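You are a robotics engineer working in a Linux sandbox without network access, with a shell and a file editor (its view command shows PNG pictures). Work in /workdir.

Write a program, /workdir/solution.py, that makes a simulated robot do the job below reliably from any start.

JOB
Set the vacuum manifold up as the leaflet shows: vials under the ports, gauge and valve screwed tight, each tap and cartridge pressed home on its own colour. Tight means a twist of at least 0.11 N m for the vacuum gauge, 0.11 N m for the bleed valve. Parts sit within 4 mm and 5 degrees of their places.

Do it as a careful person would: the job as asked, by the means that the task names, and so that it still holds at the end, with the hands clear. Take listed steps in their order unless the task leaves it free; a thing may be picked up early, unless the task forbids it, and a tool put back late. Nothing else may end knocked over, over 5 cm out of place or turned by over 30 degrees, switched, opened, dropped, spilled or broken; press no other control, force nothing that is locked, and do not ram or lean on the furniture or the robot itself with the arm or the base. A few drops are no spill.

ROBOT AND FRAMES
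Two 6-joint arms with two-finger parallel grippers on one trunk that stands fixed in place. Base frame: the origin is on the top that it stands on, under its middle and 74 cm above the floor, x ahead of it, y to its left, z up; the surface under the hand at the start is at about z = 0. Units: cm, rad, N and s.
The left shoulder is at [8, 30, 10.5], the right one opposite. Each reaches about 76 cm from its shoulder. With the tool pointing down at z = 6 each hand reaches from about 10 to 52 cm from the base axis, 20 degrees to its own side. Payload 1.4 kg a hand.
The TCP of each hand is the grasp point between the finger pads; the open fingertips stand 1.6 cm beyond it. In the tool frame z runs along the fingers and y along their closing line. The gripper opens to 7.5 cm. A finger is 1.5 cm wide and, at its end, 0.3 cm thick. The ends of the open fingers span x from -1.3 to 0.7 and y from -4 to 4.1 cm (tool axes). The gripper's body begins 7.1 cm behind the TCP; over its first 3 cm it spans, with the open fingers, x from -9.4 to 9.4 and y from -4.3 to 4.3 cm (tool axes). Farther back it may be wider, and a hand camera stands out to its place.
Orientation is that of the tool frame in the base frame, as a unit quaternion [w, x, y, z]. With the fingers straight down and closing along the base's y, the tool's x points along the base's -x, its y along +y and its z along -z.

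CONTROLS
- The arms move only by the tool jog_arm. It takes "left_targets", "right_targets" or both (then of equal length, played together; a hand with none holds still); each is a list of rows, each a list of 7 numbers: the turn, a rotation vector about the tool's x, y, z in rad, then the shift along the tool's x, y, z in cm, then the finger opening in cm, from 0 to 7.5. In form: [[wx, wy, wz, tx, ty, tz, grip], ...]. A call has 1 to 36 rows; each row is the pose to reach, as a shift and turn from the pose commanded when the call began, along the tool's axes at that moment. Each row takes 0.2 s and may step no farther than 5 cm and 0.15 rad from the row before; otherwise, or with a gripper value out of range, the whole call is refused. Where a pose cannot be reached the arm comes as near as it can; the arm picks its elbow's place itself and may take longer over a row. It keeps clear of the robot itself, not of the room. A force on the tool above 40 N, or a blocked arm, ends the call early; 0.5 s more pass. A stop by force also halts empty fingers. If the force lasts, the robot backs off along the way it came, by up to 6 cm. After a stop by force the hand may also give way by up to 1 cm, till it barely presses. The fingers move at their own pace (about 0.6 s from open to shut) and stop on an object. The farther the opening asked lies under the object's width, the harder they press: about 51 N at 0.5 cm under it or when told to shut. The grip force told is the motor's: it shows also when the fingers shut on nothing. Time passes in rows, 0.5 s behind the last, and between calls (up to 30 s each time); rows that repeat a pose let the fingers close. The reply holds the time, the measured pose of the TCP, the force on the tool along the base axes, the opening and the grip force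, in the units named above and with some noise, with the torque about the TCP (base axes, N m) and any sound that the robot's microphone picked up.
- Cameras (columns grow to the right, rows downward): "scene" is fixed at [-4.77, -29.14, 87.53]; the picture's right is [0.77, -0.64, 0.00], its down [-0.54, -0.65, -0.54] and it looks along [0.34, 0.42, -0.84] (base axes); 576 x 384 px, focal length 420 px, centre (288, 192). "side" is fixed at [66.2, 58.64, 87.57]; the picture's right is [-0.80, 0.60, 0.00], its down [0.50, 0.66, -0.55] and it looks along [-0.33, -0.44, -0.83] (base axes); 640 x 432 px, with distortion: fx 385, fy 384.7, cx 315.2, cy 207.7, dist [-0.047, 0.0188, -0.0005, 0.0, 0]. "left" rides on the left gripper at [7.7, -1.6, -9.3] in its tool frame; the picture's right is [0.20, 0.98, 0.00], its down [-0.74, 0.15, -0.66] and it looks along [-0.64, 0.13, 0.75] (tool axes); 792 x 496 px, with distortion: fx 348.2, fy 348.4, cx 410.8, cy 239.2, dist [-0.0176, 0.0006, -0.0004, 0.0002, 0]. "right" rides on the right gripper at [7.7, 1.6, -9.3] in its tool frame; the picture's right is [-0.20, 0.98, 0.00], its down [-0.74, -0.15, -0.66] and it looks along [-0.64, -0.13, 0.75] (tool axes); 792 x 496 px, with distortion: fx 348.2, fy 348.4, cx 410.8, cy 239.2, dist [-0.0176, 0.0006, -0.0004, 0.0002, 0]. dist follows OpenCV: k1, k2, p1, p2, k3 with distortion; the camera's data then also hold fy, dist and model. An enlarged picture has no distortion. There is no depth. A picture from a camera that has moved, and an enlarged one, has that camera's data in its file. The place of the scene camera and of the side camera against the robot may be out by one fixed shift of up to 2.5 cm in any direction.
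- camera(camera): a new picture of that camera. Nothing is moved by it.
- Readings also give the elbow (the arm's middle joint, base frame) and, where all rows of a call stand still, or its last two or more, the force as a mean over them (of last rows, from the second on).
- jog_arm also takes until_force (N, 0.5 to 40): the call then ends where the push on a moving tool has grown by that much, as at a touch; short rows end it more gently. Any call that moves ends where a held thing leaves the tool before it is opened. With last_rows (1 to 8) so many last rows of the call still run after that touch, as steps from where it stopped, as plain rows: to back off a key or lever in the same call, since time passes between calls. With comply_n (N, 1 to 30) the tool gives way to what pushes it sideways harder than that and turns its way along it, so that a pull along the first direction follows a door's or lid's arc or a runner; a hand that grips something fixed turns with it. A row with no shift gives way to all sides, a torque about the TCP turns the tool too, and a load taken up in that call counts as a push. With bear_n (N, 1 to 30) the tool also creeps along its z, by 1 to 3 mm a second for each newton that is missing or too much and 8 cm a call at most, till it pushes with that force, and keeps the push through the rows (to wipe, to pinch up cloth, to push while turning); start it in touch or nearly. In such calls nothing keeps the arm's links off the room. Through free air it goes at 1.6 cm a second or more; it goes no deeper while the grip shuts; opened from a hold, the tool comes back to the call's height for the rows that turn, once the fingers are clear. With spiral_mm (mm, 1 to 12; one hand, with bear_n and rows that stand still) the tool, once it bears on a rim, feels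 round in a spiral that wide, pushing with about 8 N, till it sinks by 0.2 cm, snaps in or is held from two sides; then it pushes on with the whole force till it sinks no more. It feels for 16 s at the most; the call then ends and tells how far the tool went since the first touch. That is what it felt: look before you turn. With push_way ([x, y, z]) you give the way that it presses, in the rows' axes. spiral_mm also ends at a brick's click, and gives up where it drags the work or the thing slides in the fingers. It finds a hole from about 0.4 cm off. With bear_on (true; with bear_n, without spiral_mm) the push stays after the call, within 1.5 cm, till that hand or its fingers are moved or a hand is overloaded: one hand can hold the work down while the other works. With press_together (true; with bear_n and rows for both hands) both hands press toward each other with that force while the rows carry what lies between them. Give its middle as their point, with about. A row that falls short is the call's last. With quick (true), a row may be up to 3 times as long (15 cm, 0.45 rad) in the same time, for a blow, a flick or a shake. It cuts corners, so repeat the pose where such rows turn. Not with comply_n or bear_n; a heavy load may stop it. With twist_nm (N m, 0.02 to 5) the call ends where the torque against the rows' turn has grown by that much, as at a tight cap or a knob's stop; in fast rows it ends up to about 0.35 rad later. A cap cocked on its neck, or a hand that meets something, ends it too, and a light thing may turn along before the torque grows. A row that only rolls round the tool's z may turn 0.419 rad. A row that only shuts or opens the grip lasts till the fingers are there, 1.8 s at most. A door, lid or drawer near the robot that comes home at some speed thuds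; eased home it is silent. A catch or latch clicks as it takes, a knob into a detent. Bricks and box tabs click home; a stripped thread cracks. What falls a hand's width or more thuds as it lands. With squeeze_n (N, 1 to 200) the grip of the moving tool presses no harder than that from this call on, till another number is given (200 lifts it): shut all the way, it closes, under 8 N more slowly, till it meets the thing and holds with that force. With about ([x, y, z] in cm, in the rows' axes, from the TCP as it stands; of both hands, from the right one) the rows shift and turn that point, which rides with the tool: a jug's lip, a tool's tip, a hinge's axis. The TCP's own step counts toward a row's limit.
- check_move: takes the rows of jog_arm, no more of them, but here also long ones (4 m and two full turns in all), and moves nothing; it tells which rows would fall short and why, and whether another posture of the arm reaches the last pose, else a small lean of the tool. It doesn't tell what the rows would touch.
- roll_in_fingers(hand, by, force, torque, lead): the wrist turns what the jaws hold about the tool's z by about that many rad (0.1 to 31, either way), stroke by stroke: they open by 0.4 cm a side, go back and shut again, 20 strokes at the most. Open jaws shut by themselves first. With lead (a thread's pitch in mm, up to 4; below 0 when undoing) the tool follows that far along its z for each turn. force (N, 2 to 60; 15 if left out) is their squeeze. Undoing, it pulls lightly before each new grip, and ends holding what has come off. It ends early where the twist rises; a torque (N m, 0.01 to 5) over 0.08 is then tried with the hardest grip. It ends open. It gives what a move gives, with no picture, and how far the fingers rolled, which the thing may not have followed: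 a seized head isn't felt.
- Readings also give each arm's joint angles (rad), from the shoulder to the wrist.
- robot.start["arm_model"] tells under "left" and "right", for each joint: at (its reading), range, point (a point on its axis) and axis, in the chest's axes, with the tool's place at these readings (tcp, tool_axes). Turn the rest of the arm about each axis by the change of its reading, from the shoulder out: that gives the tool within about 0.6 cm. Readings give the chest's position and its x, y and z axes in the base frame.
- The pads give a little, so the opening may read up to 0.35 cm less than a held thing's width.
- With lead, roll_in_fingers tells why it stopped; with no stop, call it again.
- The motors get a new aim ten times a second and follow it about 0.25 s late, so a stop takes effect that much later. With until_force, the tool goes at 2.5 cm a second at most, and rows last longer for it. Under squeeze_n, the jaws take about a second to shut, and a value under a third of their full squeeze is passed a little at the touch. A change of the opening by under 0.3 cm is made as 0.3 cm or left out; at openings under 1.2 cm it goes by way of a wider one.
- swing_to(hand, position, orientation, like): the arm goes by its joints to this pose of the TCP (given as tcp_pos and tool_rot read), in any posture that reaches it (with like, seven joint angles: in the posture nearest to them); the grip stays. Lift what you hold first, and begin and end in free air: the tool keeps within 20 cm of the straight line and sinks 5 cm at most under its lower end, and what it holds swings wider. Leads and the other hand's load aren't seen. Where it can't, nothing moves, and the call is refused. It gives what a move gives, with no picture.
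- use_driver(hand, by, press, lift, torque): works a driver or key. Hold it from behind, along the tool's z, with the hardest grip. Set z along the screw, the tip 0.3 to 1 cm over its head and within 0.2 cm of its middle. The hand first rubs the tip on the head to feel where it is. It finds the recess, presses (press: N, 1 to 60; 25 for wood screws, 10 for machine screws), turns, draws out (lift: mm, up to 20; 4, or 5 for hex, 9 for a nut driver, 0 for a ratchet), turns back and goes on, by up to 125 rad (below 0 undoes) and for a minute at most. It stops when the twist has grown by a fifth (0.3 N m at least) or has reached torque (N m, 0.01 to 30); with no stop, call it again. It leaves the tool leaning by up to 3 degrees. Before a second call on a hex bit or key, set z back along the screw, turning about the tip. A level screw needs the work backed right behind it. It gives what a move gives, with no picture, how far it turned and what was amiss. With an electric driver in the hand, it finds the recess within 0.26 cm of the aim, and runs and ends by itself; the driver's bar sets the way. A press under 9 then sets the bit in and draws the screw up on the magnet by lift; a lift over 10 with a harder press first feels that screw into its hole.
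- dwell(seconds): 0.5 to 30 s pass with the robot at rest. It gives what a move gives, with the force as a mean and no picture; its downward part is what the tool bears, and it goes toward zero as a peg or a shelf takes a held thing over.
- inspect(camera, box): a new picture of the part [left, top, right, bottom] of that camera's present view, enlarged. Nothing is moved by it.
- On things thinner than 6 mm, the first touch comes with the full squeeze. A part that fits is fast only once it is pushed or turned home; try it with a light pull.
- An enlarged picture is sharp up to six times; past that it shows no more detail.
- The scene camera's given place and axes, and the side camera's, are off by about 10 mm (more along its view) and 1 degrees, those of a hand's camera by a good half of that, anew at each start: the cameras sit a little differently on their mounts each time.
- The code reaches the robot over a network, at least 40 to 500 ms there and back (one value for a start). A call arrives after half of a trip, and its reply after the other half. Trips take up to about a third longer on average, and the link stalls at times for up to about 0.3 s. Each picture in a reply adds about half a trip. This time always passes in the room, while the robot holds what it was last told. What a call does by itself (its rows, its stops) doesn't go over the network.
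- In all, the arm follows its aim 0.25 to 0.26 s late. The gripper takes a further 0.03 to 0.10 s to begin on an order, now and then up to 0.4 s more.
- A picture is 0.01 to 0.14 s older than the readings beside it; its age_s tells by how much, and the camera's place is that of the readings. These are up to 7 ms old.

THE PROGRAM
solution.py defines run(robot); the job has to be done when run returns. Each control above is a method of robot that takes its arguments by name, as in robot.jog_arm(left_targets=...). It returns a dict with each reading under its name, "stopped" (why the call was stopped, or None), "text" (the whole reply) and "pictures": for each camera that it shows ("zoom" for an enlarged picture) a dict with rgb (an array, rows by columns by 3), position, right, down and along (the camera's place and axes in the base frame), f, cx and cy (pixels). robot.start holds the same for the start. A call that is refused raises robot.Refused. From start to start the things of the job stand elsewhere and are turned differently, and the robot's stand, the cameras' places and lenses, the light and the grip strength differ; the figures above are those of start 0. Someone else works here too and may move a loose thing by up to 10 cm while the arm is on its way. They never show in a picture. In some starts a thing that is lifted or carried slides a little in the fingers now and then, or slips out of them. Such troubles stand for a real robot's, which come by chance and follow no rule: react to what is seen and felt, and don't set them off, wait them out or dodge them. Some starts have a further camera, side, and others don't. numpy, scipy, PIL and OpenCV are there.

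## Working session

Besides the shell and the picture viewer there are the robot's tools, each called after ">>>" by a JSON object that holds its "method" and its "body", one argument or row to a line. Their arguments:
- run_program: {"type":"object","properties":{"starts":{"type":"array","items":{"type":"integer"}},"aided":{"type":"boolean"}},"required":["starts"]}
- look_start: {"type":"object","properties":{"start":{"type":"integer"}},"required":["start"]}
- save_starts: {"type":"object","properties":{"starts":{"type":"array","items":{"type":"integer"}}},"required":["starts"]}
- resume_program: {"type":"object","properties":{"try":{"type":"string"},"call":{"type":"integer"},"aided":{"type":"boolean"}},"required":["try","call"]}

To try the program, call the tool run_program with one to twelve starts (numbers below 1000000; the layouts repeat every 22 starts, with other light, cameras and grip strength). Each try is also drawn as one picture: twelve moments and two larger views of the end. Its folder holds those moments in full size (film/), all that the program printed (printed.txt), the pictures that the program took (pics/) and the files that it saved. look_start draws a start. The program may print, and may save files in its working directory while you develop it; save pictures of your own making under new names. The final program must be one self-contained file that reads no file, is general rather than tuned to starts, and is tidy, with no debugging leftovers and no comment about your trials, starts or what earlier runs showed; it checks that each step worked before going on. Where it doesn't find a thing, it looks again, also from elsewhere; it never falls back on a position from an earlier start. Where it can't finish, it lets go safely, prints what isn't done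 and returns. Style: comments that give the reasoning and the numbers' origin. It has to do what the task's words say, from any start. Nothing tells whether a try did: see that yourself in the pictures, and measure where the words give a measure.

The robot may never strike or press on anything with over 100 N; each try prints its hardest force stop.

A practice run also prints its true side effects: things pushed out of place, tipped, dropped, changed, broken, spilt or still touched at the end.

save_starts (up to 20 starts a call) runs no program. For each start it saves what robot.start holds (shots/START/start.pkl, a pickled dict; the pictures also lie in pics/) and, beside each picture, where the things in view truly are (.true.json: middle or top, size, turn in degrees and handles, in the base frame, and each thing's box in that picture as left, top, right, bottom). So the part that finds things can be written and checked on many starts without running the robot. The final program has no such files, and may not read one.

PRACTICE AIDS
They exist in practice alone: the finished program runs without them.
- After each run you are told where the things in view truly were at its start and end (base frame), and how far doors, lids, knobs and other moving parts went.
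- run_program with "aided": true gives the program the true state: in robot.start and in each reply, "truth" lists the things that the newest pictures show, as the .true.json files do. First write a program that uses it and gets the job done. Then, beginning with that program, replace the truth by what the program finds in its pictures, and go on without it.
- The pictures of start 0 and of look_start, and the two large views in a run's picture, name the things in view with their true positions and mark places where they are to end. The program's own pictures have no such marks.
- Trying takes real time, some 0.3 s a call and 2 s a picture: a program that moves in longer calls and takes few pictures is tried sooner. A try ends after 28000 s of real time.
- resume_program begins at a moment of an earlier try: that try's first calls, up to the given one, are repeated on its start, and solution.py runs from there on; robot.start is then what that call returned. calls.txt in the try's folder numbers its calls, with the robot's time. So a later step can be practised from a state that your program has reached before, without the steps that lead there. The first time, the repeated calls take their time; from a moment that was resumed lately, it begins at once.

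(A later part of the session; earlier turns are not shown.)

```bash
cd /workdir; ls; wc -l src/*; cat src/e_world.py src/f_arm.py
```

```text
dev
dump.py
dump2.py
old
pics
runs
shots
solution.py
src
start0
tools_montage.py
v
      0 src/__pycache__
    197 src/a_geom.py
    338 src/b_vision.py
    203 src/c_shapes.py
    165 src/d_calib.py
    164 src/e_world.py
    196 src/f_arm.py
    255 src/g_plan.py
    157 src/h_eyes.py
      7 src/head.txt
    319 src/i_find.py
    283 src/j_survey.py
    200 src/k_hands.py
    196 src/l_fit.py
    403 src/m_job.py
   3083 total
from d_calib import *  #dev


# ======================================================================================
# The things on the bench, the hand as a cloud of balls, and the room between them
# ======================================================================================

class Thing:
    """Something on the bench. pose is None while it is not known where it is."""

    def __init__(self, name, shape, kind=None, colour=None):
        self.name, self.shape, self.kind, self.colour = name, shape, kind or name, colour
        self.holder = self.grip = None      # the arm that has it, and the tool's pose in the thing's frame
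        self.width = 0.0                    # between the jaws that hold it
        self.misses = 0                     # tries to set it in, since it was taken up
        self.presses = self.regrips = 0     # tries to push it home; times that it was put down on the way
        self.pose = self.mark = self.last_seen = None
        self.failed = []                    # hands and tool poses with which a try went wrong
        self.score = 0.0                    # the share of its edges that showed when it was found

    @property
    def pose(self):
        return self._pose

    @pose.setter
    def pose(self, M):
        self._pose, self.solids = None, []
        if M is not None:
            self._pose = trued(M)
            self.solids, self.last_seen = self.shape.placed(self._pose), M[:3, 3]

    def balls(self):
        """Balls (x, y, z, radius) that fill its solids, or for a plate line its rim."""
        out = []
        for s in self.shape.solids:
            a, b, h = s.half
            if not s.is_round:
                r = min(h, 0.5)
                P = rectangle(span(max(a - r, 0)), span(max(b - r, 0)), r - h, int(a * 2) + 1, int(b * 2) + 1, corner=-0.2)
            elif h < 0.6 * a:
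                r = max(h, 0.2)
                P = circle(0, 0, 0, max(a - r, 0), 10)
            else:
                r, P = a, line([0, 0, min(a / 2 - h, -0.01)], [0, 0, max(h - a / 2, 0.01)], int(2 * h / a))
            out.append(np.c_[apply(s.M, P[:, :3]), np.full(len(P), r)])
        return np.vstack(out)


# A finger's outline, measured in the hand's own pictures: z, its edge toward -x, and its thickness there.
# The other edge is straight, at x = 0.74, and the pad is flat.
FINGER = np.array([[-6.7, -9.4, 2.4], [-5.5, -9.4, 2.4], [-3.7, -5.0, 1.6], [-1.5, -2.8, 0.7], [0.1, -1.35, 0.42],
                   [1.07, -0.54, 0.27], [TIP, -0.3, 0.25]])
FINGER_BACK = 0.74


def finger_balls():
    """One finger, with its pad in the plane y = 0."""
    out, z = [], TIP - 0.125
    while z > -6:
        edge, thick = (np.interp(z, FINGER[:, 0], FINGER[:, k]) for k in (1, 2))
        r = thick / 2
        count = 2 + int((FINGER_BACK - edge - thick) / max(thick, 0.4))
        out += [(x, r, z, r) for x in np.linspace(edge + r, FINGER_BACK - r, count)]
        if r > 0.25:        # the balls round the edges off: put the edges back
            out += [(edge + 0.1, 0.1, z, 0.1), (FINGER_BACK - 0.1, thick - 0.1, z, 0.1), (FINGER_BACK - 0.1, 0.1, z, 0.1)]
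        z -= 0.3 + 0.3 * thick
    return np.array(out)


FINGER_BALLS = finger_balls()


@functools.lru_cache(maxsize=64)
def hand_balls(side, opening):
    """Fingers, rail, motor and camera. What is far from the fingertips is made fatter, as it errs more."""
    y = -2.0 * SIDES[side]
    rail = [(x, v, -7.9, 1.5) for x in np.linspace(-8.5, -0.3, 6) for v in np.linspace(-3.2, 3.2, 5)]
    motor = [(-4.4, 0, z, 3.6) for z in (-11.5, -14, -16.6)] + [(-8.3, v, -10, 1.8) for v in (-1.5, 1.5)]
    camera = [(x, y + v, z, 1.6) for x, z in ((8.6, -10.5), (9.7, -11.5), (8.6, -12.2)) for v in (-1.1, 1.1)]
    stalk = [(x, y * x / 9, -12, 2.0) for x in (0.5, 3, 5.5)]
    fingers = [(FINGER_BALLS + [0, opening / 2, 0, 0]) * [1, s, 1, 1] for s in (-1, 1)]
    balls = np.vstack([*fingers, rail, motor, camera, stalk])
    balls[:, 3] += 0.03 * np.maximum(-1.5 - balls[:, 2], 0)
    return balls


@functools.lru_cache(maxsize=64)
def hand_solids(opening):
    """What of the hand hides things from a camera."""
    out = [box((-9.6, 0.8), span(4), (-9, -6.7)), cone(-20, -9, 3.2, x=-4.4)]
    for z0, z1 in ((0.5, TIP), (-0.3, 0.5), (-1.5, -0.3), (-2.6, -1.5), (-3.8, -2.6), (-6.7, -3.8)):
        edge, thick = (np.interp(z0, FINGER[:, 0], FINGER[:, k]) for k in (1, 2))
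        out += [box((edge, FINGER_BACK), span(thick / 2, s * (opening + thick) / 2), (z0, z1)) for s in (-1, 1)]
    return out


def room_between(solids, P, radii, cap):
    """The least gap, up to cap, between the solids and each set of balls (P: sets x balls x 3)."""
    least = np.full(P.shape[:2], float(cap)).ravel()
    points, reach = P.reshape(-1, 3), np.tile(radii, len(P))
    low, high = (points - reach[:, None] - cap).T.copy(), (points + reach[:, None] + cap).T.copy()
    first, last = low.min(1, initial=np.inf), high.max(1, initial=-np.inf)
    for s in solids:
        a, b = s.centre - s.extent, s.centre + s.extent
        if (a < last).all() and (b > first).all():
            near = np.flatnonzero((low[2] < b[2]) & (low[1] < b[1]) & (high[1] > a[1]))
            near = near[(low[0, near] < b[0]) & (high[0, near] > a[0]) & (high[2, near] > a[2])]
            if len(near):
                least[near] = np.minimum(least[near], s.gap(points[near]) - reach[near])
    return least.reshape(P.shape[:2]).min(1)


LINK_RADIUS = 4.6


def furniture():
    """The arms' feet and plates, and the scene camera's stand, as the side camera shows them."""
    out = [cone(0, 7, 6.5), rod(np.array([0, 0, 5.0]), np.array([-6, -6, 60]), 5)]
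    for s in SIDES.values():
        out += [box((1, 10.8), span(10.5, 30 * s), (0, 1)), cone(0, 14, 5.2, x=6, y=30 * s)]
    return out


class World:
    def __init__(self):
        self.things, self.arms, self.fixed = {}, {}, furniture()

    def add(self, thing):
        self.things[thing.name] = thing
        return thing

    def solids(self, but=()):
        return [s for t in self.things.values() if t not in but and t.holder is None for s in t.solids]

    def opaque(self, but=()):
        return [s for t in self.things.values() if t not in but and t.holder is None
                and t.kind not in ("tank", "vial", "unseen") for s in t.solids]

    def screens(self, picture, but=()):
        """All that can hide a thing in this picture."""
        return picture.robot + self.opaque(but)

    def room(self, arm, Q, opening, cap=1.0, but=(), load=None):
        """The least gap round the arm in each of the postures Q, and the height of the hand's lowest point.
        but: things that do not count; an arm among them counts as parked. load: balls that it carries (tool frame)."""
        F = arm.model.frames(Q)
        balls = hand_balls(arm.side, round(float(opening), 1))
        balls = balls if load is None else np.vstack([balls, load])
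        P = apply(F[-1], balls[:, :3])
        shoulder, elbow, wrist, hand = (F[k][:, None, :3, 3] for k in (1, 2, 3, 4))
        t = np.linspace(0, 1, 7)[:, None]
        links = np.concatenate([shoulder + t[3:] * (elbow - shoulder), elbow + t[1:] * (wrist - elbow), hand], 1)
        others = [s for other in self.arms.values() if other is not arm
                  for q in ([other.parked] if other in but else [other.q, *other.planned]) for s in other.berth(q)]
        gap = room_between(self.fixed + others + self.solids(but), np.concatenate([P, links], 1),
                           np.r_[balls[:, 3], np.full(links.shape[1], LINK_RADIUS)], cap)
        # The hand, and above all its camera, can also meet its own arm.
        big = (balls[:, 3] > 1) & (balls[:, 3] < 3)
        for a, b, size in ((shoulder, elbow, LINK_RADIUS), (elbow, wrist, LINK_RADIUS - 1)):
            along = np.clip(((P[:, big] - a) * (b - a)).sum(2) / ((b - a) ** 2).sum(2), 0, 1)
            own = norm(P[:, big] - a - along[..., None] * (b - a), axis=2) - balls[big, 3] - size
            gap = np.minimum(gap, np.where(own.min(1) < 0, own.min(1), cap))
        return gap, (P[..., 2] - balls[:, 3] - 0.2 * (balls[:, 3] > 1)).min(1)
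from e_world import *  #dev


# ======================================================================================
# Moving a soft arm with friction to a fraction of a millimetre
# ======================================================================================

# Measured on the arms, joint by joint.
STIFFNESS = np.array([80, 80, 80, 10, 10, 10.0])                        # N m for each rad that a joint lags
PLAY = np.array([0.0039, 0.001, 0.0004, 0.0012, 0.0015, 0.0021])        # rad by which a link trails its motor
# A motor trails its aim (rad) by its friction, by an offset, and by a sag that grows with the lever of the weight.
LAG = np.array([[0.006, 0, 0], [0.012, 0.016, -0.045], [0.017, 0.008, -0.015], [0.016, 0, 0], [0.015, 0, 0], [0.015, 0, 0]])
SCATTER = 0.0035        # rad. Joints stick and slip, so any move ends about this far off, and no smaller one can be made.


class Trouble(Exception):
    """A step did not go as planned. The job looks again and tries anew."""


class NoWay(Trouble):
    """A move that cannot be made. Nothing has moved."""


class Stopped(Trouble):
    """The robot has ended a move early."""


class Arm:
    """q: the joints' angles less their play. aim: the joints of the pose that was last commanded."""

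    def __init__(self, robot, model):
        self.robot, self.model, self.side = robot, model, model.side
        self.lag, self.lag_doubt = LAG.copy(), np.tile(np.diag([0.002, 0.006, 0.02]) ** 2, (6, 1, 1))
        self.way = np.zeros(6)
        self.q = self.read = self.aim = joints_of(self.side, robot.start[self.side + "_joint angles"])
        self.grip, self.adrift, self.load = 7.5, True, None
        self.planned = []                   # postures that the other arm is to keep clear of
        self.parked = np.array([1.25 * (self.side == "left"), -0.45, 1.4, 1.2, 0, 0])
        self.take(robot.start)

    def take(self, reply):
        read = joints_of(self.side, reply[self.side + "_joint angles"])
        pull = (self.aim - self.sag(read) - read) / self.lag[:, 0]
        moved = read - self.read
        self.way = np.where((np.abs(pull) > 0.6) & (np.abs(moved) > 2 * PLAY), np.sign(pull),
                            np.clip(self.way + moved / PLAY, -1, 1))
        self.read, self.q = read, read - PLAY * self.way
        self.opening = reply[self.side + "_opening"]
        self.force, self.torque = (np.array(reply[self.side + name]) for name in ("_wrist_force", "_torque"))
        self.reply = reply

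    @property
    def tool(self):
        return self.model.tool(self.q)

    def lag_terms(self, q, way):
        return np.c_[way, np.ones(6), np.r_[0, self.model.weight(q), 0, 0]]

    def sag(self, q):
        return (self.lag * self.lag_terms(q, np.zeros(6))).sum(1)

    def links(self, F, margins):
        out = []
        for k, radius in zip((1, 2, 3), LINK_RADIUS + np.array(margins)):
            out += [rod(F[k][:3, 3], F[k + 1][:3, 3], radius), cone(-radius, radius, radius).moved(F[k + 1])]
        return out

    def solids(self, q=None):
        """What of the arm hides things from a camera."""
        F = self.model.frames(self.q if q is None else q)
        hand = hand_solids(round(self.opening, 1)) + [box((0, 10.6), span(3.6), (-13, -9.7))]
        return self.links(F, [0, 0, 0]) + [s.moved(F[-1]) for s in hand]

    def berth(self, q):
        """What the other arm keeps out of. The robot itself refuses to bring a wrist within 5 cm of an upper arm."""
        F = self.model.frames(q)
        load = [] if self.load is None else self.load.shape.placed(F[-1] @ inv(self.load.grip))
        hand = box((-11.5, 13), span(8), (-17, TIP + 2)).moved(F[-1])
        return self.links(F, [5, 3, 2.5]) + [cone(-10, 8, 9).moved(F[0]), hand] + load

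    def anchor(self, q=None):
        """Rows count from the commanded pose, which is not told after a stop. A swing sets it anew."""
        q = np.clip(self.read + self.sag(self.read) if q is None else q, Q_LOW + 0.004, Q_HIGH - 0.004)
        M = forward(self.side, q)
        try:
            self.take(self.robot.swing_to(hand=self.side, position=M[:3, 3].tolist(), like=reading_of(self.side, q),
                                          orientation=np.roll(Rotation.from_matrix(M[:3, :3]).as_quat(), 1).tolist()))
        except self.robot.Refused:      # the stop has left the command at about the measured pose
            q = self.read
        self.aim, self.adrift = q, False

    def jog(self, rows, aim, **options):
        """Send rows that end at the joint angles aim. Where they are cut short, the commanded pose is not known."""
        rows = np.c_[rows, np.full(len(rows), self.grip)].tolist()
        try:
            reply, self.aim = self.robot.jog_arm(**{self.side + "_targets": rows}, **options), aim
        except self.robot.Refused as refusal:
            raise NoWay(f"the robot refused: {refusal}")
        self.take(reply)
        short = re.search(r"short by ([\d.]+) cm and ([\d.]+) rad", reply["text"])
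        self.adrift |= bool(short)
        if reply["stopped"] or short and (float(short[1]) > 0.3 or float(short[2]) > 0.04):
            self.aim, self.adrift = self.read, True
            raise Stopped(f"the {self.side} arm stopped: {reply['stopped'] or short[0]}")

    def send(self, aims, **options):
        """Command these joint angles, one row each, with more rows between them where a step is too long."""
        aims = np.vstack([self.aim, np.clip(aims, Q_LOW + 0.004, Q_HIGH - 0.004)])
        while True:
            poses = forward(self.side, aims)
            steps = to_twist(inv(poses[:-1]) @ poses[1:])
            long = np.flatnonzero((norm(steps[:, :3], axis=1) > 0.135) | (norm(steps[:, 3:], axis=1) > 4.8))
            if not len(long):
                break
            aims = np.insert(aims, long + 1, (aims[long] + aims[long + 1]) / 2, 0)
        at = 0
        while at < len(aims) - 1:
            rows = to_twist(inv(poses[at]) @ poses[at:at + 37])
            fits = norm(np.diff(rows[:, :3], axis=0), axis=1) < 0.149      # far round, rotation vectors part faster
            rows = rows[1:1 + (len(fits) if fits.all() else fits.argmin())]
            at += len(rows)
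            self.jog(rows, aims[at], **options)

    def follow(self, Q, free=True, **options):
        """Lead the joints through the angles Q, each by as much as it trails. free: nothing will be touched."""
        if self.adrift:
            self.anchor()
        lead = self.lag[:, 0] + PLAY
        start = last = self.q
        way, aims = np.clip((self.aim - self.sag(start) - start) / lead, -1, 1), []
        for q in Q:
            way, last = np.clip(way + 2 * (q - last) / SCATTER, -1, 1), q
            aims.append(q + self.sag(q) + lead * way)
        self.send(aims, **options)
        if free and not self.adrift:        # a Kalman filter for each joint learns its lag from where it has come to rest
            travelled = np.abs(np.array(Q) - start).max(0)
            self.lag_doubt[:, 1, 1] += (0.002 + 0.01 * min(travelled.max(), 0.4)) ** 2
            for j, terms in enumerate(self.lag_terms(self.read, way)):
                miss = self.aim[j] - self.read[j] - self.lag[j] @ terms
                if abs(way[j]) == 1 and travelled[j] > SCATTER and abs(miss) < 0.04:
                    shared = self.lag_doubt[j] @ terms
                    gain = shared / (terms @ shared + SCATTER ** 2)
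                    self.lag[j] += gain * miss
                    self.lag_doubt[j] -= np.outer(gain, shared)

    def line(self, M, step=0.5):
        """Joint angles along the straight line from the tool's pose to M."""
        move = to_twist(inv(self.tool) @ M)
        count = int(max(norm(move[3:]) / step, norm(move[:3]) / (0.08 * step))) + 1
        Q, room = self.model.solve(self.tool @ from_twist(np.outer(np.arange(1, count + 1) / count, move)))
        if room[-1] < -0.03:
            raise NoWay(f"the {self.side} arm cannot reach there")
        return np.clip(Q, Q_LOW, Q_HIGH)

    def move(self, M, step=0.5, free=True):
        self.follow(self.line(M, step), free)

    def miss(self, M, point):
        """How far a point on the tool is from where it would be at the tool pose M."""
        return apply(self.tool, point) - apply(M, point)

    def settle(self, M, point, within, tries, height=0.3, free=True):
        """Bring a point on the tool to where it is at the tool pose M. height: how much that counts against sideways.
        Each joint that moves brings its scatter in, so only those are moved that do more good than that."""
        weights = np.array([4, 4, 4, 1, 1, height])
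        for _ in range(tries):
            error = np.r_[to_twist(M @ inv(self.tool))[:3], -self.miss(M, point)] * weights
            if norm(error) < within:
                break
            J, steps = jacobian(self.side, self.q, point) * weights[:, None], []
            for used in np.array(list(itertools.product((0, 1), repeat=6)))[1:]:
                step = np.linalg.solve((J * used).T @ (J * used) + np.eye(6), (J * used).T @ error)
                steps.append((norm(error - J @ step) ** 2 + norm(0.7 * SCATTER * J * used) ** 2, step))
            left, step = min(steps, key=lambda s: s[0])
            if left > norm(error) ** 2:
                break
            self.follow([np.clip(self.q + step, Q_LOW, Q_HIGH)] * 2, free)
        return self.miss(M, point)

    def wound_up(self, q, force, point):
        """The aim that presses with a force (N, base axes) at a point on the tool. Each joint is wound up
        by its own share of the torque, so no part of the push goes sideways."""
        wind = jacobian(self.side, q, point)[3:].T @ force / 100 / STIFFNESS
        return q + self.sag(q) + wind + np.clip(wind / 0.01, -1, 1) * self.lag[:, 0] / 2

    def push(self, force, point, q=None):
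        """Press straight down with a point of the tool that is in touch, in the posture q. No force eases the arm."""
        if self.adrift:
            self.anchor()
        aim = self.wound_up(self.q if q is None else q, -force * EZ, point)
        rows = 2 + int(np.abs(aim - self.aim).max() / 0.06)
        self.send(np.vstack([self.aim + np.outer(np.arange(1, rows + 1) / rows, aim - self.aim), aim]))

    def set_grip(self, opening, squeeze=None):
        self.grip = float(np.clip(opening, 0, 7.5))
        self.jog(np.zeros((2, 6)), self.aim, **({} if squeeze is None else {"squeeze_n": squeeze}))wc: src/__pycache__: Is a directory
```

```bash
cd /workdir; cat src/a_geom.py
```

```text
import collections
import functools
import itertools
import os
import re
os.environ.setdefault("OPENBLAS_NUM_THREADS", "1")      # the matrices are small: threads only cost time

import cv2
import numpy as np
from scipy import ndimage
from scipy.optimize import least_squares
from scipy.spatial.transform import Rotation

cv2.setNumThreads(1)
PI = np.pi
EX, EY, EZ = np.eye(3)
norm = np.linalg.norm


# ======================================================================================
# Poses (4 x 4, cm). A twist is [turn x y z, shift x y z]. All of it works on stacks too.
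# ======================================================================================

def unit(v):
    v = np.asarray(v, float)
    return v / np.maximum(norm(v, axis=-1, keepdims=True), 1e-12)


def skew(v):
    v = np.asarray(v, float)
    S = np.zeros(v.shape[:-1] + (3, 3))
    S[..., 2, 1], S[..., 0, 2], S[..., 1, 0] = v[..., 0], v[..., 1], v[..., 2]
    return S - np.swapaxes(S, -1, -2)


def rot(v):
    """Rotation matrix of a rotation vector."""
    v = np.asarray(v, float)
    angle = norm(v, axis=-1)[..., None, None]
    S = skew(unit(v))
    return np.eye(3) + np.sin(angle) * S + (1 - np.cos(angle)) * (S @ S)


def pose(R=np.eye(3), p=(0, 0, 0)):
    R, p = np.asarray(R, float), np.asarray(p, float)
    M = np.zeros(np.broadcast_shapes(R.shape[:-2], p.shape[:-1]) + (4, 4))
    M[..., :3, :3], M[..., :3, 3], M[..., 3, 3] = R, p, 1
    return M


def shift(*p):
    return pose(p=p[0] if len(p) == 1 else p)


def turn(axis, angle):
    return pose(rot(np.multiply.outer(angle, axis)))


def flat(x, y, yaw=0.0, z=0.0):
    return shift(x, y, z) @ turn(EZ, yaw)


def yaw_of(M):
    return np.arctan2(M[..., 1, 0], M[..., 0, 0])


def wrap(angle):
    return (angle + PI) % (2 * PI) - PI


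def inv(M):
    R = np.swapaxes(M[..., :3, :3], -1, -2)
    return pose(R, -(R @ M[..., :3, 3:])[..., 0])


def trued(M):
    """The pose with its axes square again. Without this, rounding errors grow with each product of M and inv(M)."""
    u, _, v = np.linalg.svd(M[:3, :3])
    return pose(u @ v, M[:3, 3])


def apply(M, P):
    """Points (n x 3) moved by a pose, or by each of a stack of poses."""
    P = np.asarray(P, float)
    if P.ndim == 1:
        return M[..., :3, :3] @ P + M[..., :3, 3]
    return P @ np.swapaxes(M[..., :3, :3], -1, -2) + M[..., None, :3, 3]


def from_twist(v):
    v = np.asarray(v, float)
    return pose(rot(v[..., :3]), v[..., 3:])


def to_twist(M):
    turns = Rotation.from_matrix(M[..., :3, :3].reshape(-1, 3, 3)).as_rotvec()
    return np.concatenate([turns.reshape(M.shape[:-2] + (3,)), M[..., :3, 3]], -1)


def adjoint(M):
    """Takes a small twist in the frame M to the same motion in the frame that M is given in."""
    A = np.zeros(M.shape[:-2] + (6, 6))
    A[..., :3, :3] = A[..., 3:, 3:] = M[..., :3, :3]
    A[..., 3:, :3] = skew(M[..., :3, 3]) @ M[..., :3, :3]
    return A


def frame(z, x, p=(0, 0, 0)):
    """The pose with this z axis whose x axis is as near to x as may be."""
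    z = unit(z)
    y = unit(np.cross(z, x))
    return pose(np.stack(np.broadcast_arrays(np.cross(y, z), y, z), -1), p)


def angle_between(a, b):
    return np.arccos(np.clip((unit(a) * unit(b)).sum(-1), -1, 1))


def spread(turns, shifts):
    """Covariance of a twist from its standard deviations (degrees, cm), each one number or three."""
    return np.diag(np.r_[np.radians(np.broadcast_to(turns, 3)), np.broadcast_to(shifts, 3)] ** 2)


# ======================================================================================
# The arms as drawn. Lengths and limits are read off robot.start["arm_model"].
# q = base yaw, shoulder, elbow, wrist pitch, wrist yaw, roll; all zero points the arm up.
# ======================================================================================

SIDES = {"left": 1, "right": -1}
UPPER, FORE, FORE_BEND, WRIST = 26.4, 25.224, 0.2402, 7.4
TCP_OFFSET = np.array([4.4, 0, 16.63])                  # from where the last two axes cross
LINKS = np.array([[6, 30, 10.5], [2, 0, 0], [0, 0, UPPER],
                  [-FORE * np.sin(FORE_BEND), 0, FORE * np.cos(FORE_BEND)], [0, 0, WRIST], [0, 0, 0]])
AXES = [2, 1, 1, 1, 0, 2]
Q_LOW = np.array([-2.583, -1.535, 0.035, -1.535, -1.535, -2.059])
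Q_HIGH = np.array([2.583, 2.059, 3.054, 1.535, 1.535, 2.059])


def joints_of(side, reading):
    j, s = np.asarray(reading, float), SIDES[side]
    return np.array([-s * j[0], j[1], j[3], j[4], -s * (j[5] - PI / 2), -s * j[6]])


def reading_of(side, q):
    s = SIDES[side]
    return [float(v) for v in (-s * q[0], q[1], 0, q[2], q[3], PI / 2 - s * q[4], -s * q[5])]


def chain(side, q, flaws=None):
    """Frames of the six links and of the tool. flaws: a small pose error before each joint."""
    q = np.asarray(q, float)
    frames, M = [], np.eye(4)
    for j, axis in enumerate(AXES):
        step = shift(LINKS[j] * [1, SIDES[side], 1])
        J = np.zeros(q.shape[:-1] + (4, 4))
        a, b = (axis + 1) % 3, (axis + 2) % 3
        J[..., axis, axis] = J[..., 3, 3] = 1
        J[..., a, a] = J[..., b, b] = np.cos(q[..., j])
        J[..., b, a] = np.sin(q[..., j])
        J[..., a, b] = -J[..., b, a]
        M = M @ (step if flaws is None else step @ flaws[j]) @ J
        frames.append(M)
    return frames + [M @ shift(TCP_OFFSET)]


def forward(side, q):
    return chain(side, q)[-1]


def inverse(side, M):
    """Joint angles for tool poses (elbow up) and the least room to a limit (rad; below 0: no reach)."""
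    R = M[..., :3, :3]
    W = M[..., :3, 3] - R @ TCP_OFFSET - LINKS[0] * [1, SIDES[side], 1]
    yaw = np.arctan2(W[..., 1], W[..., 0])
    c, s = np.cos(yaw), np.sin(yaw)
    ahead = c[..., None] * R[..., 0, :] + s[..., None] * R[..., 1, :]      # rows of R in the arm's plane
    across = c[..., None] * R[..., 1, :] - s[..., None] * R[..., 0, :]
    swing = -np.arcsin(np.clip(across[..., 2], -1, 1))
    pitch = (np.arctan2(ahead[..., 2], R[..., 2, 2]) + 1.2) % (2 * PI) - 1.2
    roll = np.arctan2(across[..., 0], across[..., 1])
    r = np.hypot(W[..., 0], W[..., 1]) - LINKS[1, 0] - WRIST * np.sin(pitch)
    h = W[..., 2] - WRIST * np.cos(pitch)
    cos = (r * r + h * h - UPPER ** 2 - FORE ** 2) / (2 * UPPER * FORE)
    bend = np.arccos(np.clip(cos, -1, 1))
    shoulder = np.arctan2(r, h) - np.arctan2(FORE * np.sin(bend), UPPER + FORE * np.cos(bend))
    q = np.stack([yaw, shoulder, bend + FORE_BEND, pitch - shoulder - bend - FORE_BEND, swing, roll], -1)
    room = np.minimum(q - Q_LOW, Q_HIGH - q).min(-1)
    # A nearly straight elbow, or a wrist near the base axis, makes the joints race: count both as limits.
    return q, np.minimum.reduce([room, (0.97 - cos) * 2, (np.hypot(W[..., 0], W[..., 1]) - 7) / 20])


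def jacobian(side, q, point=(0, 0, 0)):
    """Turn (rad) of the tool and shift (cm) of a point on it, along the base axes, for a radian of each joint."""
    F = chain(side, q)
    axes = np.stack([M[..., :3, axis] for M, axis in zip(F, AXES)], -1)
    levers = np.stack([apply(F[-1], point) - M[..., :3, 3] for M in F[:6]], -1)
    return np.concatenate([axes, np.cross(axes, levers, axis=-2)], -2)
```

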